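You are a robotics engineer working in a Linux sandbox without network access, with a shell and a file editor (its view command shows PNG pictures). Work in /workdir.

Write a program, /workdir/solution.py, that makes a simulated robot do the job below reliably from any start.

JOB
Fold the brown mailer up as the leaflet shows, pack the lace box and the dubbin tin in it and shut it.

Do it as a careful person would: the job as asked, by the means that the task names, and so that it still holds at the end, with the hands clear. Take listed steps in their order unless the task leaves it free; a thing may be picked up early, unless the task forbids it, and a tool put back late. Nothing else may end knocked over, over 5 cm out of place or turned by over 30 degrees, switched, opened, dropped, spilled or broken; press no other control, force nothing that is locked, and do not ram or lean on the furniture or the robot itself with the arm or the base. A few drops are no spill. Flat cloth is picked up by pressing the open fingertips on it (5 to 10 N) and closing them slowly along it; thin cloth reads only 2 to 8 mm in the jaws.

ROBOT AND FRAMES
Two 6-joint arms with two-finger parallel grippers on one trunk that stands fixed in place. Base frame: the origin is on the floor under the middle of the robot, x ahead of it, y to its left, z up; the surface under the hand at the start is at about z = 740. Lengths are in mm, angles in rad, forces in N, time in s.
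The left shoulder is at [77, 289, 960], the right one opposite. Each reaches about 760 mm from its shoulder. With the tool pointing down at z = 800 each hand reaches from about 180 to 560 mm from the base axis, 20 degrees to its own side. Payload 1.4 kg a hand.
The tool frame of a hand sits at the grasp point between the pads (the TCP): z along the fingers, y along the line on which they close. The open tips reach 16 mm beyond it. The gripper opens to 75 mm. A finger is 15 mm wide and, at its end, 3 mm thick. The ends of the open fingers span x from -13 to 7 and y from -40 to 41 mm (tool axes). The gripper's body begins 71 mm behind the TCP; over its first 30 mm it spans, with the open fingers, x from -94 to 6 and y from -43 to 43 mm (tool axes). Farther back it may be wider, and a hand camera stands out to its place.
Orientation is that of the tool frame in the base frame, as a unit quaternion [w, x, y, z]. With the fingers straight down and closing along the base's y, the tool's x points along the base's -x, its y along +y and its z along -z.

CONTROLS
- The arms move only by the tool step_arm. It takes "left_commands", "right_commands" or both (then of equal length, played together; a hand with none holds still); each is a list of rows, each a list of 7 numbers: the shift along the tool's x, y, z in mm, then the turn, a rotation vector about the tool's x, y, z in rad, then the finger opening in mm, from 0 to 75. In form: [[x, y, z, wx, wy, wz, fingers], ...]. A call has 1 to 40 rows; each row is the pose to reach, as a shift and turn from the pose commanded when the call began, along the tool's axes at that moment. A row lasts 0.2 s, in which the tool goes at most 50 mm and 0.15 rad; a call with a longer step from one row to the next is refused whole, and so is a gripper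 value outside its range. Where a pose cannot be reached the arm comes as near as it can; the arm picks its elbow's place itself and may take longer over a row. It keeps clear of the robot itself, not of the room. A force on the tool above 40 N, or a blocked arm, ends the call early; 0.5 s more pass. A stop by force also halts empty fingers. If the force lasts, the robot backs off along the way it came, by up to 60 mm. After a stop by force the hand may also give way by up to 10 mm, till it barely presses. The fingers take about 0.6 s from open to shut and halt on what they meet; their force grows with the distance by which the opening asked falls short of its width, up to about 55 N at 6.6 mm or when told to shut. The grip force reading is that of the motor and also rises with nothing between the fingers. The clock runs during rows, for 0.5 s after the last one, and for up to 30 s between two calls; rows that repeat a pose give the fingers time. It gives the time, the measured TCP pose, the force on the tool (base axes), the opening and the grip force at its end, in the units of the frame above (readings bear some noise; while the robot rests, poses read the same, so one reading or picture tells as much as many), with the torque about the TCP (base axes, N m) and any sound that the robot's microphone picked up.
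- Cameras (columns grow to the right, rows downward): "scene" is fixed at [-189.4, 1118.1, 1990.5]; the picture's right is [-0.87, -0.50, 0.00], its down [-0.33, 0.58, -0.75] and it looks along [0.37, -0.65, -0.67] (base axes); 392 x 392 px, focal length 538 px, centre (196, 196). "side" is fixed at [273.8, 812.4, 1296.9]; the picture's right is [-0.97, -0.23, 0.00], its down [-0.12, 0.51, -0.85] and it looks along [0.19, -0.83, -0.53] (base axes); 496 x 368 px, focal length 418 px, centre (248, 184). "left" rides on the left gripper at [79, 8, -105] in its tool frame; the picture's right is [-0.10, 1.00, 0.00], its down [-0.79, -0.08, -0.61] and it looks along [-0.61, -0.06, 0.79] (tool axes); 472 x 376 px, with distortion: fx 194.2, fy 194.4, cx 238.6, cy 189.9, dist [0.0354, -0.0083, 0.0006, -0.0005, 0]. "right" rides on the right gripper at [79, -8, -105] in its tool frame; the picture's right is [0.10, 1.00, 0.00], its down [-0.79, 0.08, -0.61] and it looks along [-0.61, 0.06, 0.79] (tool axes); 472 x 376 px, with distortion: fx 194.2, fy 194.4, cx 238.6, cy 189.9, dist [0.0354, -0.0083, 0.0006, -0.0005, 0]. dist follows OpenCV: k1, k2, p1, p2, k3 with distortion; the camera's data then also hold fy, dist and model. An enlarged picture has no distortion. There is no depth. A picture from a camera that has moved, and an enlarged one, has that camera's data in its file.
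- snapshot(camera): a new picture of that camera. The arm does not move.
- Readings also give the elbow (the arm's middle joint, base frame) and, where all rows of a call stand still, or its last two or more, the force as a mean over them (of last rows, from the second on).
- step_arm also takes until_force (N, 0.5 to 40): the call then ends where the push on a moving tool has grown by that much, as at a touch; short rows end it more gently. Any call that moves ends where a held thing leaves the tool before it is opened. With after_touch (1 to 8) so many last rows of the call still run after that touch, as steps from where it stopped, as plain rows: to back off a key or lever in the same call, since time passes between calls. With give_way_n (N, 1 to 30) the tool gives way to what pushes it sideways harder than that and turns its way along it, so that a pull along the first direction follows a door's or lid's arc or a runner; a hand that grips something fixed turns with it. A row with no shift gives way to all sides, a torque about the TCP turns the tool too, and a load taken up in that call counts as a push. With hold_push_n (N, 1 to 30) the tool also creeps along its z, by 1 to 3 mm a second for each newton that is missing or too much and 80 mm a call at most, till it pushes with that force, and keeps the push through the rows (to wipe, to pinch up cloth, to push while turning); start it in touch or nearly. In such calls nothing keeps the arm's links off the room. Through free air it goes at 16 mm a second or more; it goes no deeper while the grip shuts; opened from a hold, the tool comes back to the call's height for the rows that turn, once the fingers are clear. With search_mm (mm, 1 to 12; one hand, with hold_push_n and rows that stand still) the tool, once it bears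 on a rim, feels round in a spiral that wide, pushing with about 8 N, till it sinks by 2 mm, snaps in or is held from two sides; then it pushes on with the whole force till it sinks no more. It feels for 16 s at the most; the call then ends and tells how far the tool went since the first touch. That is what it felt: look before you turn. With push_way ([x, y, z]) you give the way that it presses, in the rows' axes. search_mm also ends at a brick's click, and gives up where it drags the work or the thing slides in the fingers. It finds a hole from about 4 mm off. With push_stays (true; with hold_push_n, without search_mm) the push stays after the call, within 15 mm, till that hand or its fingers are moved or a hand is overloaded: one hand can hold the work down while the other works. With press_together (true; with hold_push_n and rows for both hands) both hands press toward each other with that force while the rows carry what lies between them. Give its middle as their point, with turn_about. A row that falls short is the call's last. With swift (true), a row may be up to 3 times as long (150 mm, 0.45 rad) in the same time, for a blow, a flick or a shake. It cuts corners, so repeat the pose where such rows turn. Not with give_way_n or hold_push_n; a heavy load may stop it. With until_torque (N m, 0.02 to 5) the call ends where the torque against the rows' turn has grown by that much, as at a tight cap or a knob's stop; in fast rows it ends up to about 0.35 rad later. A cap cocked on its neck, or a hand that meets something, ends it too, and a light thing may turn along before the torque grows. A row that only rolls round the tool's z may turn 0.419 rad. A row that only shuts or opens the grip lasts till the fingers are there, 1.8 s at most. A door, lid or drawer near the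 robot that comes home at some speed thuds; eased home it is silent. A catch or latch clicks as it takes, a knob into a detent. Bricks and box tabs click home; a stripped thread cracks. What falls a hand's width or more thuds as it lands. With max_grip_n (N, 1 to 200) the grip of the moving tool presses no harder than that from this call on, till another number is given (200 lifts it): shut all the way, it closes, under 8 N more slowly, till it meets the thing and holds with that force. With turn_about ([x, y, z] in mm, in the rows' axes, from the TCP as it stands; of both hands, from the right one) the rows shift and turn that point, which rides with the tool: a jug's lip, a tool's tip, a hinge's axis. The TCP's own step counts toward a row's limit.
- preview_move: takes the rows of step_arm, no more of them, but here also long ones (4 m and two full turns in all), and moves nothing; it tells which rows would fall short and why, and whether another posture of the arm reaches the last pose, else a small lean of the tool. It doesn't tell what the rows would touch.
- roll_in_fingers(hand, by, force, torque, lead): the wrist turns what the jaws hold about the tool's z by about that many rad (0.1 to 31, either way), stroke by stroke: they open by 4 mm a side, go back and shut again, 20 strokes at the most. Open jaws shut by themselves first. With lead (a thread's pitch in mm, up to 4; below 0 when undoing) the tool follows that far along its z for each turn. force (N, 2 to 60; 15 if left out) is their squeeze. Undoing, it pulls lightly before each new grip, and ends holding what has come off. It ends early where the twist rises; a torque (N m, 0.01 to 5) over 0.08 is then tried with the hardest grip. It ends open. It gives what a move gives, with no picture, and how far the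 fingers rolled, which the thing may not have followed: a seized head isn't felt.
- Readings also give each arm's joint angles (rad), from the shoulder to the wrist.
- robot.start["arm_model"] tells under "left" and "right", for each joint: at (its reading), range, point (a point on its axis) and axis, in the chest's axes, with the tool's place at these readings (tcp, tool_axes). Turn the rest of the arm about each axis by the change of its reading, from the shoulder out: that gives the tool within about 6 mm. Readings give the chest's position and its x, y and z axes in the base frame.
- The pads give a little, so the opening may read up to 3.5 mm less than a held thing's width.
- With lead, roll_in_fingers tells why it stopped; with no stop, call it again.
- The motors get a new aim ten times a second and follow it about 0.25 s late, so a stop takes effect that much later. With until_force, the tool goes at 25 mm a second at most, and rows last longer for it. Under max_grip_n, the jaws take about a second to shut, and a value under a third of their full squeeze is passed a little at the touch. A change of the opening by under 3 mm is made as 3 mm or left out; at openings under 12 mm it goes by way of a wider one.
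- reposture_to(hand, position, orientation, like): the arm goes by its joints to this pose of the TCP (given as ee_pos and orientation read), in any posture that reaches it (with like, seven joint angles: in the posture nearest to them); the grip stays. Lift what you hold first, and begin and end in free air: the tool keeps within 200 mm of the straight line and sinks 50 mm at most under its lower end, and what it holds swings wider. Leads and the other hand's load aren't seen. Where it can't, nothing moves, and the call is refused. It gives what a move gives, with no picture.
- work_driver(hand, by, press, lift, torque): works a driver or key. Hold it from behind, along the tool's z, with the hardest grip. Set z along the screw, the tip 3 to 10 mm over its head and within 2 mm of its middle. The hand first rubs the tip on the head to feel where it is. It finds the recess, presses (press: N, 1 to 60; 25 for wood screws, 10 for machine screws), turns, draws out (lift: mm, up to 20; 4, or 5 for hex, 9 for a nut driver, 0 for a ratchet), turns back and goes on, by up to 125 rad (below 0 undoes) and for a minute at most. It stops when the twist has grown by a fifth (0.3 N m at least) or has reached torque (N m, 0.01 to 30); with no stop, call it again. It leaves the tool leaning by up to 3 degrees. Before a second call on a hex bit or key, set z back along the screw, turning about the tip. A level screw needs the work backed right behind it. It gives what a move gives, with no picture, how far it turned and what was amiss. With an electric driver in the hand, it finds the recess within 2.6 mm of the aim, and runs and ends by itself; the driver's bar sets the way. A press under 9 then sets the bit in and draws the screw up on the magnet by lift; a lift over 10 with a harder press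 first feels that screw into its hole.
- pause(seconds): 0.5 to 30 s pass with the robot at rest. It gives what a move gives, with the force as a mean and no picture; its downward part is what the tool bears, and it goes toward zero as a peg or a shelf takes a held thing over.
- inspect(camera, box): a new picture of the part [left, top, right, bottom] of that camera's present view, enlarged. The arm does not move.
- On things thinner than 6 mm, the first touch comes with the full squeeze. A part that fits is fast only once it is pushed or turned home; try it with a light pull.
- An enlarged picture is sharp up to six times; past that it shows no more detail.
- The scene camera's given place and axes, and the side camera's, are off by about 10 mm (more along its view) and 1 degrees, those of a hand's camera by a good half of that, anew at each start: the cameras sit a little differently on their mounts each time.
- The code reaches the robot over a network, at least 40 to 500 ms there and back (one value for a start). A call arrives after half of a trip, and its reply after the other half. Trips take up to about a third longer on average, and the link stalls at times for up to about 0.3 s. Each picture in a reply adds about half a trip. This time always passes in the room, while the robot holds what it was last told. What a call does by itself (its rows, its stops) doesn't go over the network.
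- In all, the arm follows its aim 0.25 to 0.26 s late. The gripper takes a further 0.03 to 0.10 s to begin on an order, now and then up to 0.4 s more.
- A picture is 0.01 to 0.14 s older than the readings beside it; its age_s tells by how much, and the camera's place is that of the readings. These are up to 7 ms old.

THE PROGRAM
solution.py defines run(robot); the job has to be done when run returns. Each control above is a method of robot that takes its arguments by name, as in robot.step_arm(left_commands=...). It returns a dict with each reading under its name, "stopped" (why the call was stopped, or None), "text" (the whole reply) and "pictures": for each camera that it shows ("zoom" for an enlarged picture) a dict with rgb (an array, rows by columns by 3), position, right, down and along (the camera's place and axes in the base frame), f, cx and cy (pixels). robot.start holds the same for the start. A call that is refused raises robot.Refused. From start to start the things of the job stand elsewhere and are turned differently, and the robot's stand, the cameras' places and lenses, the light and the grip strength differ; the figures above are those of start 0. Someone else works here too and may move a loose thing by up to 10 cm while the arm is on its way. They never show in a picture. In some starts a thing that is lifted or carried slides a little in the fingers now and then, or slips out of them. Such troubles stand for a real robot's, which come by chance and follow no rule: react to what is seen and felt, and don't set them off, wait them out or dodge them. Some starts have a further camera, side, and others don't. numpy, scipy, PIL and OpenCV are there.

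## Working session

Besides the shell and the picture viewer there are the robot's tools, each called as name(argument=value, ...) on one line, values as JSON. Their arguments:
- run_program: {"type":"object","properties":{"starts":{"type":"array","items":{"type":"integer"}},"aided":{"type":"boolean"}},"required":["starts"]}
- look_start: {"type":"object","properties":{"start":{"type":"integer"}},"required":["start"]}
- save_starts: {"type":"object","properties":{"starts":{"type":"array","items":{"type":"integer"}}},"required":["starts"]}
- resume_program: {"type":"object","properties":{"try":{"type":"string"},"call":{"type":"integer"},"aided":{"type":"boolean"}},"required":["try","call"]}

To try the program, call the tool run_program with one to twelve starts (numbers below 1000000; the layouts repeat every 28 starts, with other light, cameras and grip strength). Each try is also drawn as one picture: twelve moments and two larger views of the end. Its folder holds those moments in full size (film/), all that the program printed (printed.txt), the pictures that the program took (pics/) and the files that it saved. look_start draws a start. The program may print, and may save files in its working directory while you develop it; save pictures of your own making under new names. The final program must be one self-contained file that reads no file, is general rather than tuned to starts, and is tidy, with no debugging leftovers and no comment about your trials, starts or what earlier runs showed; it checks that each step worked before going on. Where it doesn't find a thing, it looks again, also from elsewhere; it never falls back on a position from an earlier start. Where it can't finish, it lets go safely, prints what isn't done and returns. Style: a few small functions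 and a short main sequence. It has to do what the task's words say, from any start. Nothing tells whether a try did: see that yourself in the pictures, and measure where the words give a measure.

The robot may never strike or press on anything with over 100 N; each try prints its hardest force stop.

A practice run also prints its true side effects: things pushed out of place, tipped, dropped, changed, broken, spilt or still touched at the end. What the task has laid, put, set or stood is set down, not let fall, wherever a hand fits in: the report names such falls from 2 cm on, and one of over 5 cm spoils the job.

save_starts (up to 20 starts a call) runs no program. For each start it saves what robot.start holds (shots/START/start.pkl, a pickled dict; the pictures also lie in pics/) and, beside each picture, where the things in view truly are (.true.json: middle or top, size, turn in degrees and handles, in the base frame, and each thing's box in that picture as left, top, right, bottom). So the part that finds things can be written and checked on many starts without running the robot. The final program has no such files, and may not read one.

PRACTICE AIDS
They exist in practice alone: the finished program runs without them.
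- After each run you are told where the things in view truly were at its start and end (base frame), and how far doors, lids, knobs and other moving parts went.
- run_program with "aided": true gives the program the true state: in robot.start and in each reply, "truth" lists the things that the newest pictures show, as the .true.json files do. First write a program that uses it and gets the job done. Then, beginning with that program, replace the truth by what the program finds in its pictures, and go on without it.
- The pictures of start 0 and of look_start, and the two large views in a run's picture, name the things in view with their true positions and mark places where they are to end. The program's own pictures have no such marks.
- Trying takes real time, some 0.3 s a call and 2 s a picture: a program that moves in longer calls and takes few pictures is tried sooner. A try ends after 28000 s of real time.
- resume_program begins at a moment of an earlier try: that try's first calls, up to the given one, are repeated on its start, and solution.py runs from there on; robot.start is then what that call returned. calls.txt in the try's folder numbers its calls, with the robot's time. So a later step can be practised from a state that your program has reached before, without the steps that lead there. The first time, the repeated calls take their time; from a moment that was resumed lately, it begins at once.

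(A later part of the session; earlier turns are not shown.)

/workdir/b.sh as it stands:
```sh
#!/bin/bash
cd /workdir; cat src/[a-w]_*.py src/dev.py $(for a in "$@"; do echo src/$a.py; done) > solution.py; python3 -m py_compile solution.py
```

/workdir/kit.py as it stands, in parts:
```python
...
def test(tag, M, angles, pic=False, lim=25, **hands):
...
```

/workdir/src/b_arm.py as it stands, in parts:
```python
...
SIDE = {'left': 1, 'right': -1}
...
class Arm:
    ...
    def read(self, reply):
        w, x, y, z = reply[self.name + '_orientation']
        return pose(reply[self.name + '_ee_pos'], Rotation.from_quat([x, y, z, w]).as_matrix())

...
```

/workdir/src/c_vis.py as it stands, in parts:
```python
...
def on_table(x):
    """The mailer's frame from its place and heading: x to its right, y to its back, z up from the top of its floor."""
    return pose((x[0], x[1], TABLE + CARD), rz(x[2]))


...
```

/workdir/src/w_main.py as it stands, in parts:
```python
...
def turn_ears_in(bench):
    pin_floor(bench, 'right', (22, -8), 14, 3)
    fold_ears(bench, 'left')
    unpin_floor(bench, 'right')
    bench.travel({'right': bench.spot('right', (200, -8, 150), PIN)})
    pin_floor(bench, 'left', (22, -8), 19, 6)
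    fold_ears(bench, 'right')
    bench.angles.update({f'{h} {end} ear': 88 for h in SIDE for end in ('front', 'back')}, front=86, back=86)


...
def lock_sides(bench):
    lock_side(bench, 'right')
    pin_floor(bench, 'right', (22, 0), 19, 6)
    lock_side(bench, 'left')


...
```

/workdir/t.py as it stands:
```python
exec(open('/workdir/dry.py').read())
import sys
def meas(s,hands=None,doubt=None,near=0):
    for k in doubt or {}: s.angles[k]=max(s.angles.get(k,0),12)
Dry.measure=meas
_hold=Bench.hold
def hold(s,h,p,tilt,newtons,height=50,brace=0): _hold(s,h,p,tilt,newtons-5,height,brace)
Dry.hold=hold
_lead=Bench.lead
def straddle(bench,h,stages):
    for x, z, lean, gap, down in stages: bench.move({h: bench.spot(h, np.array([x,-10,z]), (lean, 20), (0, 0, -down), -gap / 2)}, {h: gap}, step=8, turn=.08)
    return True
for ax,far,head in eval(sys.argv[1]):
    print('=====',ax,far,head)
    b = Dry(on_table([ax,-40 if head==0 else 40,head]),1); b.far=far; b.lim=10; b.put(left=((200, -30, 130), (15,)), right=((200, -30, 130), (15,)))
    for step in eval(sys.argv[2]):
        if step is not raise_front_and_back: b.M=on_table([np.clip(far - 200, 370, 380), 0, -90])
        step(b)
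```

```bash
cd /workdir && nproc && free -g && cat dry.py clear.py p.sh && cat > t2.py <<'E'
exec(open('/workdir/dry.py').read())
E={f'{h} {e} ear':88 for h in SIDE for e in ('front','back')}
for lean in (14,16,17,19):
 for p,extra in (((22,-8),{}),((15,-3),{'left outer':90,'left top':90,'left inner':90}),((10,-3),{'left outer':90,'left top':90,'left inner':90})):
  for lid,back in ((-27,89),):
    an=dict(E,front=88,back=back,lid=lid,**extra); M=on_table([380,0,-90])
    test(f'{lean} {p} {lid}',M,an,left=((*p,0),(lean,15),0),lim=20)
E
python3 t2.py
```

```text
2
               total        used        free      shared  buff/cache   available
Mem:               3           0           3           0           0           3
Swap:              0           0           0
"""Offline run of bench functions against the clearance model (dev only)."""
exec(open('/workdir/kit.py').read())
import inspect
L, R = 'left', 'right'
def note(*a, **k): pass
log = note
def things(b): return ''
SOFT0 = SOFTNESS.copy()
class Dry(Bench):
    def __init__(s, M, soft=False):
        global SOFTNESS
        SOFTNESS = SOFT0 * soft; s.soft = soft
        st = pickle.load(open('/workdir/shots/0/start.pkl', 'rb'))
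        s.arms = {h: Arm(h, st) for h in SIDE}; s.M = M; s.angles = {}; s.sets = [{}]; s.lim = 12; s.skip = (); s.n = s.clicks = 0; s.reply = dict(st, stopped=None); s.on = True; s.near, s.far, s.series, s.need = 200, 740, [], {}; s.robot = type('R', (), dict(pause=lambda **k: 0))
    def at(s, h): return s.arms[h].target()
    def force(s, h): return np.zeros(3)
    def measure(s, *a, **k): return 1.
    def put(s, **hands):
        for h, (p, t) in hands.items(): s.arms[h].command = s.arms[h].aim(s.spot(h, p, t)); s.arms[h].gap = 0
    def play(s, rows, options):
        s.n += 1; n = len(next(iter(rows.values()))); worst = {}; prev = None; mg = 9
        for k in range(n):
            for h in rows: s.arms[h].command = rows[h][k]
            if not s.on: continue
            T = {h: s.arms[h].target() for h in SIDE}
            if prev is not None and all(abs(T[h] - prev[h]).max() < 1e-6 for h in SIDE): continue
            prev = T; qs = {h: Q(h, T[h])[0] for h in SIDE}; mg = min([mg] + [Q(h, T[h])[1] for h in rows])
            for h in rows:
                P = apply(rows[h][k] @ TIP, HULL); v = np.maximum(P[:, 0] - 160, P[:, 2] - 880).min()
                if v < worst.get(h[0] + 'BODY', (s.lim,))[0]: worst[h[0] + 'BODY'] = v, k, 0
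                P = np.vstack(list(cloud(SIDE[h], qs[h], s.arms[h].gap).values())); v = s.far - (P[:, 0] - (P[:, 2] - 740) * .5).max()
                if v < worst.get(h[0] + 'LEAF', (s.lim,))[0]: worst[h[0] + 'LEAF'] = v, k, 0
            for i, a in enumerate(s.sets[:1] if s.soft else s.sets):
                for key, v in clearances(qs, {h: s.arms[h].gap for h in SIDE}, None if s.soft else s.M, a).items():
                    if key[0] == 'L': v -= 25
                    elif s.soft or 'platform' in key or key[0] not in [h[0] for h in rows] or 'finger-table' in key and v > 2: continue
                    if v < worst.get(key, (s.lim,))[0] and not any(w in key for w in s.skip): worst[key] = v, k, i
        f = [x for x in inspect.stack()[1:] if x.function not in ('move', 'travel', 'rise', 'sweep', 'hold')][0]
        if (worst or mg < .16) and (f.function, f.lineno, tuple(worst)) != getattr(s, 'was', 0): print(f'{f.function}:{f.lineno} n{n} m{mg:.2f}', ' '.join(f'{k}={v[0]:.0f}@{v[1]}s{v[2]}' for k, v in sorted(worst.items(), key=lambda kv: kv[1])[:5]))
        s.was = f.function, f.lineno, tuple(worst)
A, B = on_table([370, -40, 0]), on_table([400, 0, -90])
"""Offline clearance model (dev only). Exec'd after solution.py's definitions."""
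from scipy.spatial import cKDTree
def _box(lo, hi, st=8):
    g = np.stack(np.meshgrid(*[np.linspace(a, b, max(2, int((b - a) / st) + 1)) for a, b in zip(lo, hi)]), -1).reshape(-1, 3)
    return g[((g == lo) | (g == hi)).any(1)]
def _cyl(a, b, r, st=10):
    a, b = np.array(a, float), np.array(b, float); d = (b - a) / norm(b - a); u = np.cross(d, [.3, .5, .81]); u /= norm(u); v = np.cross(d, u)
    th = np.linspace(0, 2 * np.pi, max(6, int(6.3 * r / st)), endpoint=False); ring = np.outer(np.cos(th), u) + np.outer(np.sin(th), v)
    return np.vstack([a + (b - a) * t + r * ring for t in np.linspace(0, 1, int(norm(b - a) / st) + 2)] + [e + r * .5 * ring for e in (a, b)])
def _finger():
    P = []
    for z in np.r_[0:12:2, 12:86:4]:
        t = np.interp(z, [0, 27, 68, 85], [2.6, 7, 24, 5]); x0 = np.interp(z, [0, 3, 50, 75], [-4, -8, -49, -94])
        for x in np.linspace(x0, 6 if z else 4, max(3, int((6 - x0) / 5))): P += [(x, 0, -z), (x, t, -z)]
    return np.array(P)
FING = _finger()
BODY = np.vstack([_box((-94, -43, -105), (6, 43, -85)), _cyl((-44, 0, -105), (-44, 0, -213), 30), _box((-92, -20, -150), (-70, 20, -108))])
CAM = np.vstack([_cyl((-16, 0, -138), (80, 0, -135), 6), _cyl((76, 0, -118), (104, 0, -152), 17)])
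def cloud(s, q, gap):
    L = links(s, q); T = L[-1] @ TIP
    f = FING + [0, gap / 2, 0]
    return dict(finger=apply(T, np.vstack([f, f * [1, -1, 1]])), body=apply(T, BODY), cam=apply(T, CAM + [0, 8 * s, 0]),
        wrist=np.vstack([apply(L[3], _cyl((-70, 0, 74), (35, 0, 74), 32)), apply(L[3], _cyl((0, -45, 0), (0, 45, 0), 33)), _cyl(L[2][:3, 3], L[3][:3, 3], 28, 16)]))
TIPMASK = np.tile(FING[:, 2] > -13, 2)
def panel_dist(name, angles, P):
    Q = apply(inv(folded(name, angles)), P); poly = np.array(PANELS[name][3], float)
    a, b = poly, np.roll(poly, -1, 0); d = b - a; w = Q[:, None, :2] - a
    t = np.clip((w * d).sum(2) / (d * d).sum(1), 0, 1); e = norm(w - t[..., None] * d, axis=2).min(1)
    cr = d[:, 0] * w[..., 1] - d[:, 1] * w[..., 0]; inside = (cr >= -1e-6).all(1) | (cr <= 1e-6).all(1)
    return np.hypot(np.where(inside, 0, e), Q[:, 2] + 1.5) - 1.5
def clearances(qs, gaps, M, angles):
    C = {h: cloud(SIDE[h], qs[h], gaps[h]) for h in SIDE}; out = {}
    t = {k: cKDTree(v) for k, v in C['right'].items()}
    for a, P in C['left'].items():
        for b in t: out[f'L{a}-R{b}'] = t[b].query(P, distance_upper_bound=60)[0].min()
    for h in SIDE:
        c = dict(C[h]); c['finger'] = c['finger'][~TIPMASK]
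        for a, P in c.items():
            out[f'{h[0]}{a}-table'] = P[:, 2].min() - 740 + (5 if a == 'finger' else 0)
            if a != 'finger': out[f'{h[0]}{a}-platform'] = np.hypot(np.maximum(P[:, 0] - 135, 0), np.maximum(P[:, 2] - 905, 0)).min()
            if M is None: continue
            Q = apply(inv(M), P); Q = Q[Q[:, 2] < 260]
            if len(Q):
                for n in PANELS:
                    if abs(folded(n, angles) - np.eye(4)).max() > 1e-3: out[f'{h[0]}{a}-{n}'] = panel_dist(n, angles, Q).min()
    return out
def draw(qs, gaps, M, angles, file='/workdir/v/d.png'):
    im = np.full((420, 1260, 3), 255, np.uint8); I = inv(M)
    views = [lambda P: np.c_[210 + .7 * P[:, 0], 230 - .7 * P[:, 1]], lambda P: np.c_[630 + .7 * P[:, 0], 360 - .7 * P[:, 2]], lambda P: np.c_[1050 + .7 * P[:, 1], 360 - .7 * P[:, 2]]]
    for v in views:
        for h, col in (('left', (200, 0, 0)), ('right', (0, 0, 200))):
            for P in cloud(SIDE[h], qs[h], gaps[h]).values():
                for u in v(apply(I, P)).astype(int):
                    if 0 <= u[0] < 1260 and 0 <= u[1] < 420: im[u[1], u[0]] = col
        for n in PANELS: cv2.polylines(im, [v(apply(folded(n, angles), np.c_[PANELS[n][3], np.zeros(len(PANELS[n][3]))])).astype(np.int32)], True, (0, 130, 0), 1)
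    cv2.imwrite(file, im)
#!/bin/bash
d=$(ls -d /workdir/runs/* | tail -1); [ -n "$1" ] && d=$(ls -d /workdir/runs/$1* | head -1)
sed -E 's/ [lr][bf]e=(89|90)//g; s/ [lr]iw=8[45]//g; s/ [lr]ow=90//g; s/ [lr]wt=9[45]//g; s/ [fb]w=90//g; s/.[a-z]+.: (90|89),? ?//g; s/, 741.0//; s/\.0([],])/\1/g; s/,t0//; s/  +/ /g' $d/printed.txt | cut -c1-200
14 (22, -8) -27 l1.12 lfinger-lid=10 lbody-left wing=13 lbody-lid=13 lbody-left front ear=14 lfinger-back=16
14 (15, -3) -27 l1.16 lfinger-lid=5 lbody-lid=8 lbody-left wing=9 lfinger-back=13 lbody-left inner=15 lbody-left top=15
14 (10, -3) -27 l1.18 lfinger-lid=5 lbody-lid=8 lbody-left wing=12 lfinger-back=13 lbody-left inner=20 lbody-left top=20
16 (22, -8) -27 l1.09 lfinger-lid=9 lbody-left front ear=11 lbody-left wing=11 lbody-lid=12 lfinger-back=15 lfinger-table=20
16 (15, -3) -27 l1.13 lfinger-lid=5 lbody-lid=7 lbody-left wing=7 lfinger-back=11 lbody-left inner=12 lbody-left top=12
16 (10, -3) -27 l1.15 lfinger-lid=5 lbody-lid=7 lbody-left wing=9 lfinger-back=11 lbody-left inner=17 lbody-left top=17
17 (22, -8) -27 l1.08 lfinger-lid=9 lbody-left front ear=9 lbody-left wing=11 lbody-lid=12 lfinger-back=15 lfinger-table=20
17 (15, -3) -27 l1.12 lfinger-lid=4 lbody-lid=6 lbody-left wing=6 lbody-left inner=11 lbody-left top=11 lfinger-back=11
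17 (10, -3) -27 l1.13 lfinger-lid=4 lbody-lid=6 lbody-left wing=8 lfinger-back=11 lbody-left inner=15 lbody-left top=15
19 (22, -8) -27 l1.05 lbody-left front ear=6 lfinger-lid=8 lbody-left wing=10 lbody-lid=11 lfinger-back=13 lfinger-left wing=17
19 (15, -3) -27 l1.09 lfinger-lid=4 lbody-left wing=5 lbody-lid=6 lbody-left inner=8 lbody-left top=8 lfinger-back=10
19 (10, -3) -27 l1.10 lfinger-lid=4 lbody-lid=5 lbody-left wing=6 lfinger-back=10 lbody-left inner=13 lbody-left top=13
```

```bash
cd /workdir && sed -i "s/pin_floor(bench, 'right', (22, 0), 19, 6)/pin_floor(bench, 'right', (16, -4), 18, 6)/; s/pin_floor(bench, 'left', (22, -8), 19, 6)/pin_floor(bench, 'left', (20, -8), 18, 6)/" src/w_main.py && python3 t.py "[(370,740,0)]" "[turn_ears_in,lock_sides]"
```

```text
===== 370 740 0
fold_ears:109 n17 m0.13 
fold_ears:109 n17 m0.13 
   arc 18 [176.8  -6.8  16.2] [-0. -0. -0.]
   arc 18 [176.8  -6.8  16.2] [ 0. -0. -0.]
```

```bash
cd /workdir && sed -i 's/b.lim=10/b.lim=int(sys.argv[3]) if len(sys.argv)>3 else 10/' t.py && python3 t.py "[(370,740,0)]" "[turn_ears_in,lock_sides]" 20; ./b.sh x_all && python3 -c "import ast;ast.parse(open('solution.py').read())"
```

```text
===== 370 740 0
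fold_ears:109 n17 m0.13 
fold_ears:109 n17 m0.13 
   arc 18 [176.8  -6.8  16.2] [-0. -0. -0.]
straddle:11 n2 m0.99 Lwrist-Rwrist=19@1s0
   arc 18 [176.8  -6.8  16.2] [ 0. -0. -0.]
straddle:11 n2 m0.99 Lwrist-Rwrist=15@1s0
seat_tabs:162 n11 m1.00 Lwrist-Rwrist=17@0s0
```

run_program(starts=[3,16,9,22,5,27,2,1], aided=true)

```text
start 3: the program ran to its end; ended at 507 s after 255 calls; force stops 0; side effects: mailer front is still touched; mailer right dust is still touched; picture: runs/064_start3/film.png
truly, at the start (base frame, mm): brown mailer middle [394.0, 240.0, 741.0], turned -163.0 degrees; lace box middle [410.0, -202.0, 748.0], turned -34.0 degrees; brown mailer inside top [395.0, 236.0, 743.0], turned -163.0 degrees; dubbin tin middle [405.0, 451.0, 749.0], turned 77.0 degrees; brown mailer right front ear middle [252.0, 291.0, 741.0], turned to -0.0 degrees (shut 90.0, open 0.0); brown mailer front wall middle [368.0, 326.0, 741.0], turned to 0.0 degrees (shut 90.0, open 0.0); brown mailer tuck flap middle [469.0, -14.0, 741.0], turned to -0.0 degrees (shut 90.0, open 0.0); brown mailer left front ear middle [485.0, 360.0, 741.0], turned to -0.0 degrees (shut 90.0, open 0.0); brown mailer right lid wing middle [339.0, 36.0, 741.0], turned to 0.0 degrees (shut 90.0, open 0.0)
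truly, at the end (base frame, mm): brown mailer middle [333.0, -63.0, 745.0], turned 179.0 degrees; brown mailer inside top [332.0, -67.0, 747.0], turned 179.0 degrees; dubbin tin middle [405.0, 451.0, 749.0], turned 77.0 degrees; brown mailer right lid wing middle [220.0, -214.0, 816.0], turned to -0.6 degrees (shut 90.0, open 0.0); brown mailer front wall middle [334.0, 27.0, 741.0], turned to 3.3 degrees (shut 90.0, open 0.0); brown mailer right back ear middle [212.0, -146.0, 767.0], turned to -20.0 degrees (shut 90.0, open 0.0); brown mailer left front ear middle [455.0, 25.0, 742.0], turned to 0.0 degrees (shut 90.0, open 0.0); brown mailer lid middle [331.0, -214.0, 816.0], turned to -37.2 degrees (shut 90.0, open 0.0); brown mailer back wall middle [332.0, -141.0, 774.0], turned to 50.6 degrees (shut 90.0, open 0.0); brown mailer right front ear middle [212.0, 27.0, 742.0], turned to 0.0 degrees (shut 90.0, open 0.0); brown mailer tuck flap middle [330.0, -292.0, 848.0], turned to 17.0 degrees (shut 90.0, open 0.0); brown mailer left outer wall middle [463.0, -65.0, 745.0], turned to 0.8 degrees (shut 90.0, open 0.0); brown mailer right outer wall middle [203.0, -62.0, 745.0], turned to 0.8 degrees (shut 90.0, open 0.0); brown mailer right wall top middle [168.0, -61.0, 746.0], turned to -0.0 degrees (shut 90.0, open 0.0); brown mailer left wall top middle [497.0, -65.0, 746.0], turned to -0.0 degrees (shut 90.0, open 0.0); brown mailer right inner wall middle [133.0, -61.0, 746.0], turned to -0.0 degrees (shut 90.0, open 0.0)
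truly, parts that move: brown mailer right front ear turns from 90 (shut) to 0 (open) degrees: -0 at the start, -0 to -0 on the way, 0 at the end; brown mailer front wall turns from 90 (shut) to 0 (open) degrees: 0 at the start, 0 to 56.2 on the way, 3.3 at the end; brown mailer tuck flap turns from 90 (shut) to 0 (open) degrees: -0 at the start, -0 to 50.8 on the way, 17 at the end; brown mailer left front ear turns from 90 (shut) to 0 (open) degrees: -0 at the start, -0 to -0 on the way, 0 at the end; brown mailer right lid wing turns from 90 (shut) to 0 (open) degrees: 0 at the start, -0.6 to 0.1 on the way, -0.6 at the end; brown mailer back wall turns from 90 (shut) to 0 (open) degrees: -0 at the start, -0 to 152.7 on the way, 50.6 at the end; brown mailer right outer wall turns from 90 (shut) to 0 (open) degrees: -0 at the start, -0 to 1.5 on the way, 0.8 at the end; brown mailer right back ear turns from 90 (shut) to 0 (open) degrees: 0 at the start, -50.8 to 0.1 on the way, -20 at the end
 as the arm can: row 1 (row 1: the arm would meet the robot's body; short by 3.0 mm and 0.0 rad)
  # 199 right hand out of reach, approached as far as the arm can: row 1 (row 1: the arm would meet the robot's body; short by 5.0 mm and 0.017 rad)
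  # 200 right hand out of reach, approached as far as the arm can: row 1 (row 1: the arm would meet the robot's body; short by 4.0 mm and 0.017 rad)
  # 201 right hand out of reach, approached as far as the arm can: row 1 (row 1: the arm would meet the robot's body; short by 4.0 mm and 0.017 rad)
held #201 [26.7 -9.5 24.6] F [ 0.  -0.8 -0. ] g0 M[322.0, 37.0, 741.0],-180.0,t0 bw=85 fw=25 l=-34 lbe=-26 rbe=-26 tf=17
overfold 4 #210 [ 18.5 -24.7  15.9] F [-0.8 -0.7 -0.2] g0 M[328.0, -53.0, 745.0],-177.0,t3 bw=82 fw=25 l=-34 lbe=-20 rbe=-20
  # 213 right hand out of reach, approached as far as the arm can: row 1 (row 1: the arm would meet the robot's body; short by 22.0 mm and 0.017 rad)
  seen #215 [325.1  -4.7] 166.4 s=7.5 {'b': 87, 'l': -11, 'f': 104} | true M[328.0, -54.0, 741.0],-177.0,t0 bw=81 fw=25 l=-34 lbe=-20 rbe=-20
pinched #219 [-60.6 -35.7  38.2] F [-0.2 -0.6  0.2] g0 M[328.0, -54.0, 741.0],-177.0,t0 bw=81 fw=25 l=-34 lbe=-20 rbe=-20
  seen #225 [358.5  -3.2] -96.7 s=30.4 {'b': 92, 'l': -9, 'f': 104} | true M[333.0, -64.0, 745.0],179.0,t2 bw=74 fw=25 l=-33 lbe=-20 rbe=-20 tf=17
== turn_ears_in 225 434 cpu 14
-1 ear half #236 [131.1 -41.   15.9] F [-0.   0.6 -0.3] g0 M[333.0, -63.0, 741.0],179.0,t0 bw=75 fw=25 l=-34 lbe=-20 rbe=-20
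-1 ear #237 [ 56.9 -39.4  18.5] F [-0.4  0.3 -0.6] g0 M[333.0, -63.0, 741.0],179.0,t0 bw=75 fw=25 l=-34 lbe=-20 rbe=-20
-1 ear off #238 [179.6  -9.5 120.6] F [0.3 0.3 0.3] g0 M[333.0, -63.0, 741.0],179.0,t0 bw=75 fw=25 l=-34 lbe=-20 rbe=-20
1 ear half #240 [129.3  40.9  14.1] F [-0.2 -1.   0.9] g0 M[333.0, -63.0, 741.0],179.0,t0 bw=75 fw=25 l=-34 lbe=-20 rbe=-20
1 ear #241 [59.7 38.3 17.8] F [-1.4  0.7 -1.2] g0 M[333.0, -63.0, 741.0],179.0,t0 bw=75 fw=24 l=-34 lbe=-20 rbe=-20
1 ear off #242 [180.2   8.9 115.6] F [ 0.7 -0.2  0.8] g0 M[333.0, -63.0, 741.0],179.0,t0 bw=75 fw=24 l=-34 lbe=-20 rbe=-20
Traceback (most recent call last):
  File "solution.py", line 1415, in run
  File "solution.py", line 1462, in main
  File "solution.py", line 1312, in turn_ears_in
  File "solution.py", line 984, in fold_ears
  File "solution.py", line 224, in move
  File "solution.py", line 165, in aim
<run_path>.Failed: the right hand cannot reach [ 225. -184.  804.] [ 0.1 -0.5  3.1 -0.   0.8 -1. ]

start 16: the program ran to its end; ended at 1059 s after 483 calls; force stops 0; side effects: none; picture: runs/064_start16/film.png
truly, at the start (base frame, mm): brown mailer middle [275.0, -59.0, 741.0], turned -64.0 degrees; lace box middle [196.0, -397.0, 748.0], turned 70.0 degrees; brown mailer inside top [278.0, -58.0, 743.0], turned -64.0 degrees; dubbin tin middle [419.0, 413.0, 749.0], turned -59.0 degrees; brown mailer right outer wall middle [332.0, -176.0, 741.0], turned to -0.0 degrees (shut 90.0, open 0.0); brown mailer right wall top middle [347.0, -208.0, 741.0], turned to 0.0 degrees (shut 90.0, open 0.0); brown mailer right inner wall middle [362.0, -238.0, 741.0], turned to 0.0 degrees (shut 90.0, open 0.0); brown mailer right back ear middle [408.0, -129.0, 741.0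], turned to 0.0 degrees (shut 90.0, open 0.0); brown mailer right front ear middle [248.0, -207.0, 741.0], turned to -0.0 degrees (shut 90.0, open 0.0); brown mailer back wall middle [356.0, -20.0, 741.0], turned to -0.0 degrees (shut 90.0, open 0.0); brown mailer right lid wing middle [485.0, -80.0, 741.0], turned to 0.0 degrees (shut 90.0, open 0.0); brown mailer front wall middle [194.0, -99.0, 741.0], turned to 0.0 degrees (shut 90.0, open 0.0); brown mailer lid middle [436.0, 19.0, 741.0], turned to -0.0 degrees (shut 90.0, open 0.0); brown mailer left outer wall middle [218.0, 58.0, 741.0], turned to -0.0 degrees (shut 90.0, open 0.0); brown mailer left back ear middle [302.0, 89.0, 741.0], turned to 0.0 degrees (shut 90.0, open 0.0); brown mailer left front ear middle [142.0, 11.0, 741.0], turned to -0.0 degrees (shut 90.0, open 0.0)
truly, at the end (base frame, mm): brown mailer middle [376.0, -18.0, 741.0], turned -92.0 degrees; lace box middle [376.0, -44.0, 751.0], turned 88.0 degrees; brown mailer inside top [380.0, -18.0, 743.0], turned -92.0 degrees; dubbin tin middle [379.0, 36.0, 752.0], turned 180.0 degrees; brown mailer right wall top middle [372.0, -113.0, 804.0], turned to 94.3 degrees (shut 90.0, open 0.0); brown mailer right outer wall middle [372.0, -116.0, 773.0], turned to 89.6 degrees (shut 90.0, open 0.0); brown mailer right front ear middle [340.0, -112.0, 771.0], turned to 89.5 degrees (shut 90.0, open 0.0); brown mailer right inner wall middle [373.0, -109.0, 773.0], turned to 85.0 degrees (shut 90.0, open 0.0); brown mailer right back ear middle [405.0, -114.0, 772.0], turned to 89.5 degrees (shut 90.0, open 0.0); brown mailer right lid wing middle [441.0, -105.0, 866.0], turned to 94.4 degrees (shut 90.0, open 0.0); brown mailer front wall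 middle [317.0, -16.0, 773.0], turned to 90.5 degrees (shut 90.0, open 0.0); brown mailer lid middle [464.0, -21.0, 854.0], turned to -30.5 degrees (shut 90.0, open 0.0); brown mailer back wall middle [435.0, -20.0, 773.0], turned to 89.8 degrees (shut 90.0, open 0.0); brown mailer tuck flap middle [480.0, -21.0, 928.0], turned to 58.4 degrees (shut 90.0, open 0.0); brown mailer left lid wing middle [450.0, 78.0, 865.0], turned to 59.5 degrees (shut 90.0, open 0.0); brown mailer left wall top middle [379.0, 77.0, 804.0], turned to 93.9 degrees (shut 90.0, open 0.0)
truly, parts that move: brown mailer right outer wall turns from 90 (shut) to 0 (open) degrees: -0 at the start, -0 to 90.4 on the way, 89.6 at the end; brown mailer right wall top turns from 90 (shut) to 0 (open) degrees: 0 at the start, -0.3 to 98.2 on the way, 94.3 at the end; brown mailer right inner wall turns from 90 (shut) to 0 (open) degrees: 0 at the start, -0.5 to 110.7 on the way, 85 at the end; brown mailer right back ear turns from 90 (shut) to 0 (open) degrees: 0 at the start, -71 to 148.3 on the way, 89.5 at the end; brown mailer right front ear turns from 90 (shut) to 0 (open) degrees: -0 at the start, -66.8 to 150.3 on the way, 89.5 at the end; brown mailer back wall turns from 90 (shut) to 0 (open) degrees: -0 at the start, -0 to 158.8 on the way, 89.8 at the end; brown mailer right lid wing turns from 90 (shut) to 0 (open) degrees: 0 at the start, -1.8 to 162.5 on the way, 94.4 at the end; brown mailer front wall turns from 90 (shut) to 0 (open) degrees: 0 at the start, 0 to 157.5 on the way, 90.5 at the end
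 bw=90 fw=90 l=-30 low=90 lwt=94 rbe=90 rfe=90 riw=85 rlw=94 row=90 rwt=94 tf=58
lead lag[-0.7  0.8 -1.7] #457 [432.3  25.5  26. ] F [ 1.2  0.2 -0.5] g75 M[376.0, -18.0, 741.0],-92.0,t0 bw=90 fw=90 l=-30 lbe=90 low=90 rbe=90 rfe=90 riw=85 rlw=94 row=90 rwt=94 tf=58
lead lag[-0.7  0.8 -1.7] #458 [433.4  23.9   2. ] F [-0.5  0.9 -1.3] g75 M[376.0, -18.0, 741.0],-92.0,t0 bw=90 fw=90 l=-30 lbe=90 low=90 rbe=90 rfe=90 riw=85 rlw=94 row=90 rwt=94 tf=58
  seen #462 [395.   -3.1] -80.5 s=5.2 {} | true M[376.0, -18.0, 741.0],-92.0,t0 lbe=90 lfe=90 liw=85 llw=60 low=90 lwt=94 rbe=90 rfe=90 riw=85 rlw=94 row=90 rwt=94
seat [-4.6 -0.   0. ] False lac[376.0, -44.0, 751.0],88.0,t0 inM[26.   0.9  8. ] dub[367.0, 200.0, 835.0],-180.0,t1 inM[-217.6  -16.6   92. ] #462 [220.   10.9  83.8] F [-0.  -0.9  0.3] g51 M[376.0, -18.0, 741.0],-92.0,t0 lbe=90 lfe=90 liw=85 llw=60 low=90 lwt=94 rbe=90 rfe=90 riw=85 rlw=94 row=90 rwt=94
  seen #464 [384.8  -1.2] -91.1 s=1.6 {} | true M[376.0, -18.0, 741.0],-92.0,t0 bw=90 fw=90 l=-30 lbe=90 lfe=90 liw=85 llw=60 low=90 lwt=94 riw=85 rwt=94 tf=58
lead lag[0. 0. 0.] #465 [ 61.7 -12.6  69.3] F [0.9 0.1 1.3] g51 M[376.0, -18.0, 741.0],-92.0,t0 bw=90 fw=90 l=-30 lbe=90 lfe=90 liw=85 llw=60 low=90 lwt=94 riw=85 rwt=94 tf=58
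lead lag[0. 0. 0.] #466 [62.9 -0.1 32.2] F [-0.7  0.8 -0.3] g51 M[376.0, -18.0, 741.0],-92.0,t0 bw=90 fw=90 l=-30 lbe=90 lfe=90 liw=85 llw=60 low=90 lwt=94 riw=85 row=90 rwt=94
lead lag[-0.   1.3 -0.9] #468 [62.   0.8 11.8] F [ 0.8 -0.6  0.3] g51 M[376.0, -18.0, 741.0],-92.0,t0 bw=90 fw=90 l=-30 lbe=90 lfe=90 liw=85 llw=60 low=90 lwt=94 rbe=90 rfe=90 riw=85
lead lag[-0.   1.3 -0.9] #469 [52.6  0.6 10.4] F [-1.   1.3 -0.1] g51 M[376.0, -18.0, 741.0],-92.0,t0 bw=90 fw=90 l=-30 lbe=90 lfe=90 liw=85 llw=60 low=90 lwt=94 rbe=90 riw=85 row=90
  seen #474 [384.9  -2.7] -90.8 s=1.5 {} | true M[376.0, -18.0, 741.0],-92.0,t0 bw=90 fw=90 l=-30 lbe=90 lfe=90 liw=85 llw=60 low=90 lwt=94 rlw=94 rwt=94 tf=58
packed None lac[376.0, -44.0, 751.0],88.0,t0 inM[26.   0.9  8. ] dub[379.0, 36.0, 752.0],180.0,t0 inM[-54.1   1.1   9. ] #474 M[376.0, -18.0, 741.0],-92.0,t0 bw=90 fw=90 l=-30 lbe=90 lfe=90 liw=85 llw=60 low=90 lwt=94 rlw=94 rwt=94 tf=58
Traceback (most recent call last):
  File "solution.py", line 1415, in run
  File "solution.py", line 1462, in main
  File "solution.py", line 1350, in pack_both
  File "solution.py", line 1270, in pack
  File "solution.py", line 1166, in find_item
<run_path>.Failed: the dubbin tin is not to be seen

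start 9: the program ran to its end; ended at 968 s after 576 calls; force stops 1, the hardest at 40 N; side effects: mailer left roll is still touched; picture: runs/064_start9/film.png
truly, at the start (base frame, mm): brown mailer middle [474.0, 91.0, 741.0], turned -168.0 degrees; lace box middle [351.0, -239.0, 748.0], turned 70.0 degrees; brown mailer inside top [474.0, 88.0, 743.0], turned -168.0 degrees; dubbin tin middle [528.0, 380.0, 749.0], turned 169.0 degrees; brown mailer right back ear middle [373.0, -20.0, 741.0], turned to 0.0 degrees (shut 90.0, open 0.0); brown mailer right inner wall middle [279.0, 51.0, 741.0], turned to 0.0 degrees (shut 90.0, open 0.0); brown mailer right lid wing middle [402.0, -107.0, 741.0], turned to 0.0 degrees (shut 90.0, open 0.0); brown mailer right wall top middle [312.0, 58.0, 741.0], turned to 0.0 degrees (shut 90.0, open 0.0); brown mailer right outer wall middle [346.0, 65.0, 741.0], turned to -0.0 degrees (shut 90.0, open 0.0); brown mailer back wall middle [492.0, 3.0, 741.0], turned to -0.0 degrees (shut 90.0, open 0.0); brown mailer lid middle [510.0, -84.0, 741.0], turned to -0.0 degrees (shut 90.0, open 0.0); brown mailer right front ear middle [337.0, 154.0, 741.0], turned to -0.0 degrees (shut 90.0, open 0.0); brown mailer tuck flap middle [527.0, -168.0, 741.0], turned to -0.0 degrees (shut 90.0, open 0.0); brown mailer front wall middle [455.0, 180.0, 741.0], turned to 0.0 degrees (shut 90.0, open 0.0); brown mailer left lid wing middle [618.0, -63.0, 741.0], turned to 0.0 degrees (shut 90.0, open 0.0); brown mailer left back ear middle [610.0, 29.0, 741.0], turned to 0.0 degrees (shut 90.0, open 0.0)
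truly, at the end (base frame, mm): brown mailer middle [402.0, 30.0, 741.0], turned -83.0 degrees; lace box middle [399.0, 6.0, 751.0], turned 89.0 degrees; brown mailer inside top [406.0, 31.0, 743.0], turned -83.0 degrees; dubbin tin middle [397.0, 81.0, 752.0], turned -34.0 degrees; brown mailer left wall top middle [391.0, 124.0, 804.0], turned to 93.6 degrees (shut 90.0, open 0.0); brown mailer left outer wall middle [391.0, 127.0, 773.0], turned to 90.4 degrees (shut 90.0, open 0.0); brown mailer left inner wall middle [392.0, 120.0, 773.0], turned to 85.7 degrees (shut 90.0, open 0.0); brown mailer left front ear middle [359.0, 120.0, 772.0], turned to 90.0 degrees (shut 90.0, open 0.0); brown mailer left back ear middle [424.0, 128.0, 772.0], turned to 90.0 degrees (shut 90.0, open 0.0); brown mailer left lid wing middle [461.0, 123.0, 866.0], turned to 93.4 degrees (shut 90.0, open 0.0); brown mailer front wall middle [344.0, 23.0, 773.0], turned to 90.2 degrees (shut 90.0, open 0.0); brown mailer back wall middle [461.0, 37.0, 773.0], turned to 89.7 degrees (shut 90.0, open 0.0); brown mailer right wall top middle [414.0, -64.0, 804.0], turned to 91.8 degrees (shut 90.0, open 0.0); brown mailer lid middle [491.0, 41.0, 854.0], turned to -30.6 degrees (shut 90.0, open 0.0); brown mailer right lid wing middle [481.0, -47.0, 866.0], turned to 92.9 degrees (shut 90.0, open 0.0); brown mailer right outer wall middle [414.0, -68.0, 773.0], turned to 89.6 degrees (shut 90.0, open 0.0)
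truly, parts that move: brown mailer right back ear turns from 90 (shut) to 0 (open) degrees: 0 at the start, -62.7 to 148.4 on the way, 89.5 at the end; brown mailer right inner wall turns from 90 (shut) to 0 (open) degrees: 0 at the start, -0.4 to 109.2 on the way, 87.5 at the end; brown mailer right lid wing turns from 90 (shut) to 0 (open) degrees: 0 at the start, 0 to 160.7 on the way, 92.9 at the end; brown mailer right wall top turns from 90 (shut) to 0 (open) degrees: 0 at the start, -0.4 to 98.8 on the way, 91.8 at the end; brown mailer right outer wall turns from 90 (shut) to 0 (open) degrees: -0 at the start, -0 to 90.4 on the way, 89.6 at the end; brown mailer back wall turns from 90 (shut) to 0 (open) degrees: -0 at the start, -0 to 156.2 on the way, 89.7 at the end; brown mailer lid turns from 90 (shut) to 0 (open) degrees: -0 at the start, -61.6 to 10 on the way, -30.6 at the end; brown mailer right front ear turns from 90 (shut) to 0 (open) degrees: -0 at the start, -70.1 to 149.8 on the way, 89.5 at the end
, 741.0],-83.0,t0 bw=90 fw=90 l=-31 lbe=90 low=90 rbe=90 rfe=90 riw=88 rlw=93 row=90 rwt=92 tf=58
  seen #541 [399.2  26.5] -80.9 s=3.0 {} | true M[403.0, 30.0, 741.0],-83.0,t0 lbe=90 lfe=90 liw=86 llw=93 low=90 lwt=94 rbe=90 rfe=90 riw=88 rlw=93 row=90 rwt=92
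seat [-0.6 -0.   0. ] False lac[399.0, 6.0, 751.0],89.0,t0 inM[23.3 -6.9  8. ] dub[355.0, 245.0, 833.0],-35.0,t1 inM[-219.2  -21.4   90. ] #541 [216.9 -13.1  84. ] F [ 0.3 -0.2  0.6] g51 M[403.0, 30.0, 741.0],-83.0,t0 lbe=90 lfe=90 liw=86 llw=93 low=90 lwt=94 rbe=90 rfe=90 riw=88 rlw=93 row=90 rwt=92
  seen #543 [397.7  25.4] -83.6 s=0.9 {} | true M[403.0, 30.0, 741.0],-83.0,t0 bw=90 fw=90 l=-31 lbe=90 lfe=90 liw=86 llw=93 low=90 lwt=94 riw=88 rwt=92 tf=58
lead lag[ 1.8  0.8 -0. ] #546 [ 59.  -12.8  69.6] F [-1.2  1.3  0.3] g51 M[403.0, 30.0, 741.0],-83.0,t0 bw=90 fw=90 l=-31 lbe=90 lfe=90 liw=86 llw=93 low=90 lwt=94 rfe=90 riw=88 rwt=92
lead lag[2. 0. 0.] #549 [58.6  2.2 32.1] F [-0.8  0.6  0.2] g51 M[403.0, 30.0, 741.0],-83.0,t0 bw=90 fw=90 l=-31 lbe=90 lfe=90 liw=86 llw=93 low=90 lwt=94 rbe=90 riw=88 rwt=92
lead lag[ 1.2  0.6 -0.9] #551 [58.5  1.  10.9] F [ 0. -0. -0.] g51 M[403.0, 30.0, 741.0],-83.0,t0 bw=90 fw=90 l=-31 lbe=90 lfe=90 liw=86 llw=93 low=90 lwt=94 rbe=90 riw=88 row=90
lead lag[-0.9  0.4  0.3] #554 [47.3  0.8 10.1] F [ 1.  -0.4  0.5] g51 M[403.0, 30.0, 741.0],-83.0,t0 bw=90 fw=90 l=-31 lbe=90 lfe=90 liw=86 llw=93 low=90 lwt=94 rbe=90 riw=88 row=90
  seen #559 [397.9  24.7] -83.5 s=0.9 {} | true M[403.0, 30.0, 741.0],-83.0,t0 bw=90 fw=90 l=-31 lbe=90 lfe=90 liw=86 llw=93 low=90 lwt=94 rlw=93 rwt=92 tf=58
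packed [-45.9   1.1   0. ] lac[399.0, 6.0, 751.0],89.0,t0 inM[23.3 -6.9  8. ] dub[397.0, 81.0, 752.0],-34.0,t0 inM[-51.4   0.3   9. ] #559 M[403.0, 30.0, 741.0],-83.0,t0 bw=90 fw=90 l=-31 lbe=90 lfe=90 liw=86 llw=93 low=90 lwt=94 rlw=93 rwt=92 tf=58
== shut 560 950 cpu 22
  seen #563 [395.9  25.8] -83.7 s=0.7 {'l': -29, 'lw': 98, 'rw': 97, 't': 50} | true M[403.0, 30.0, 741.0],-83.0,t0 lbe=90 lfe=90 liw=86 llw=93 low=90 lwt=94 rbe=90 rfe=90 riw=88 rlw=93 row=90 rwt=92
Traceback (most recent call last):
  File "solution.py", line 1415, in run
  File "solution.py", line 1462, in main
  File "solution.py", line 1356, in shut
  File "solution.py", line 1116, in lower_lid
  File "solution.py", line 662, in travel
  File "solution.py", line 224, in move
  File "solution.py", line 165, in aim
<run_path>.Failed: the right hand cannot reach [ 511. -116.  875.] [ 0.1  1.2  0.5  1.4  0.7 -0. ]

start 22: the program ran to its end; ended at 285 s after 135 calls; force stops 0; side effects: none; picture: runs/064_start22/film.png
truly, at the start (base frame, mm): brown mailer middle [415.0, 87.0, 741.0], turned 64.0 degrees; lace box middle [291.0, -228.0, 748.0], turned -125.0 degrees; brown mailer inside top [411.0, 89.0, 743.0], turned 64.0 degrees; dubbin tin middle [401.0, 434.0, 749.0], turned 137.0 degrees; brown mailer left inner wall middle [328.0, -92.0, 741.0], turned to 0.0 degrees (shut 90.0, open 0.0); brown mailer left wall top middle [343.0, -61.0, 741.0], turned to 0.0 degrees (shut 90.0, open 0.0); brown mailer left back ear middle [282.0, 17.0, 741.0], turned to 0.0 degrees (shut 90.0, open 0.0); brown mailer left outer wall middle [358.0, -30.0, 741.0], turned to -0.0 degrees (shut 90.0, open 0.0); brown mailer lid middle [253.0, 165.0, 741.0], turned to -0.0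 degrees (shut 90.0, open 0.0); brown mailer right lid wing middle [301.0, 265.0, 741.0], turned to 0.0 degrees (shut 90.0, open 0.0); brown mailer back wall middle [333.0, 127.0, 741.0], turned to -0.0 degrees (shut 90.0, open 0.0); brown mailer tuck flap middle [176.0, 202.0, 741.0], turned to -0.0 degrees (shut 90.0, open 0.0); brown mailer left lid wing middle [205.0, 66.0, 741.0], turned to 0.0 degrees (shut 90.0, open 0.0); brown mailer right back ear middle [387.0, 235.0, 741.0], turned to 0.0 degrees (shut 90.0, open 0.0); brown mailer left front ear middle [443.0, -61.0, 741.0], turned to -0.0 degrees (shut 90.0, open 0.0); brown mailer right outer wall middle [471.0, 204.0, 741.0], turned to -0.0 degrees (shut 90.0, open 0.0)
truly, at the end (base frame, mm): brown mailer middle [383.0, -48.0, 742.0], turned 19.0 degrees; lace box middle [370.0, -447.0, 748.0], turned -180.0 degrees; brown mailer inside top [382.0, -44.0, 743.0], turned 19.0 degrees; dubbin tin middle [401.0, 434.0, 749.0], turned 137.0 degrees; brown mailer lid middle [325.0, 122.0, 742.0], turned to 0.0 degrees (shut 90.0, open 0.0); brown mailer left front ear middle [298.0, -172.0, 742.0], turned to 0.0 degrees (shut 90.0, open 0.0); brown mailer back wall middle [354.0, 38.0, 742.0], turned to -0.0 degrees (shut 90.0, open 0.0); brown mailer front wall middle [413.0, -133.0, 742.0], turned to 0.0 degrees (shut 90.0, open 0.0); brown mailer right lid wing middle [429.0, 158.0, 742.0], turned to 0.0 degrees (shut 90.0, open 0.0); brown mailer tuck flap middle [297.0, 202.0, 741.0], turned to 0.0 degrees (shut 90.0, open 0.0); brown mailer right back ear middle [469.0, 76.0, 742.0], turned to 0.1 degrees (shut 90.0, open 0.0); brown mailer left lid wing middle [220.0, 87.0, 742.0], turned to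 0.0 degrees (shut 90.0, open 0.0); brown mailer left outer wall middle [260.0, -90.0, 742.0], turned to 0.0 degrees (shut 90.0, open 0.0); brown mailer left back ear middle [240.0, -3.0, 742.0], turned to 0.0 degrees (shut 90.0, open 0.0); brown mailer left wall top middle [227.0, -101.0, 742.0], turned to 0.0 degrees (shut 90.0, open 0.0); brown mailer left inner wall middle [195.0, -113.0, 742.0], turned to 0.0 degrees (shut 90.0, open 0.0)
truly, parts that move: brown mailer left inner wall turns from 90 (shut) to 0 (open) degrees: 0 at the start, 0 to 0 on the way, 0 at the end; brown mailer left wall top turns from 90 (shut) to 0 (open) degrees: 0 at the start, 0 to 0 on the way, 0 at the end; brown mailer left back ear turns from 90 (shut) to 0 (open) degrees: 0 at the start, 0 to 0 on the way, 0 at the end; brown mailer left outer wall turns from 90 (shut) to 0 (open) degrees: -0 at the start, -0 to -0 on the way, 0 at the end; brown mailer lid turns from 90 (shut) to 0 (open) degrees: -0 at the start, -0 to -0 on the way, 0 at the end; brown mailer right lid wing turns from 90 (shut) to 0 (open) degrees: 0 at the start, 0 to 0 on the way, 0 at the end; brown mailer back wall turns from 90 (shut) to 0 (open) degrees: -0 at the start, -0 to -0 on the way, -0 at the end; brown mailer tuck flap turns from 90 (shut) to 0 (open) degrees: -0 at the start, -0 to -0 on the way, 0 at the end
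7  0.6  0.5  1.1  0.9  0.8  0.7  2.6 28.   1.2  1.7]
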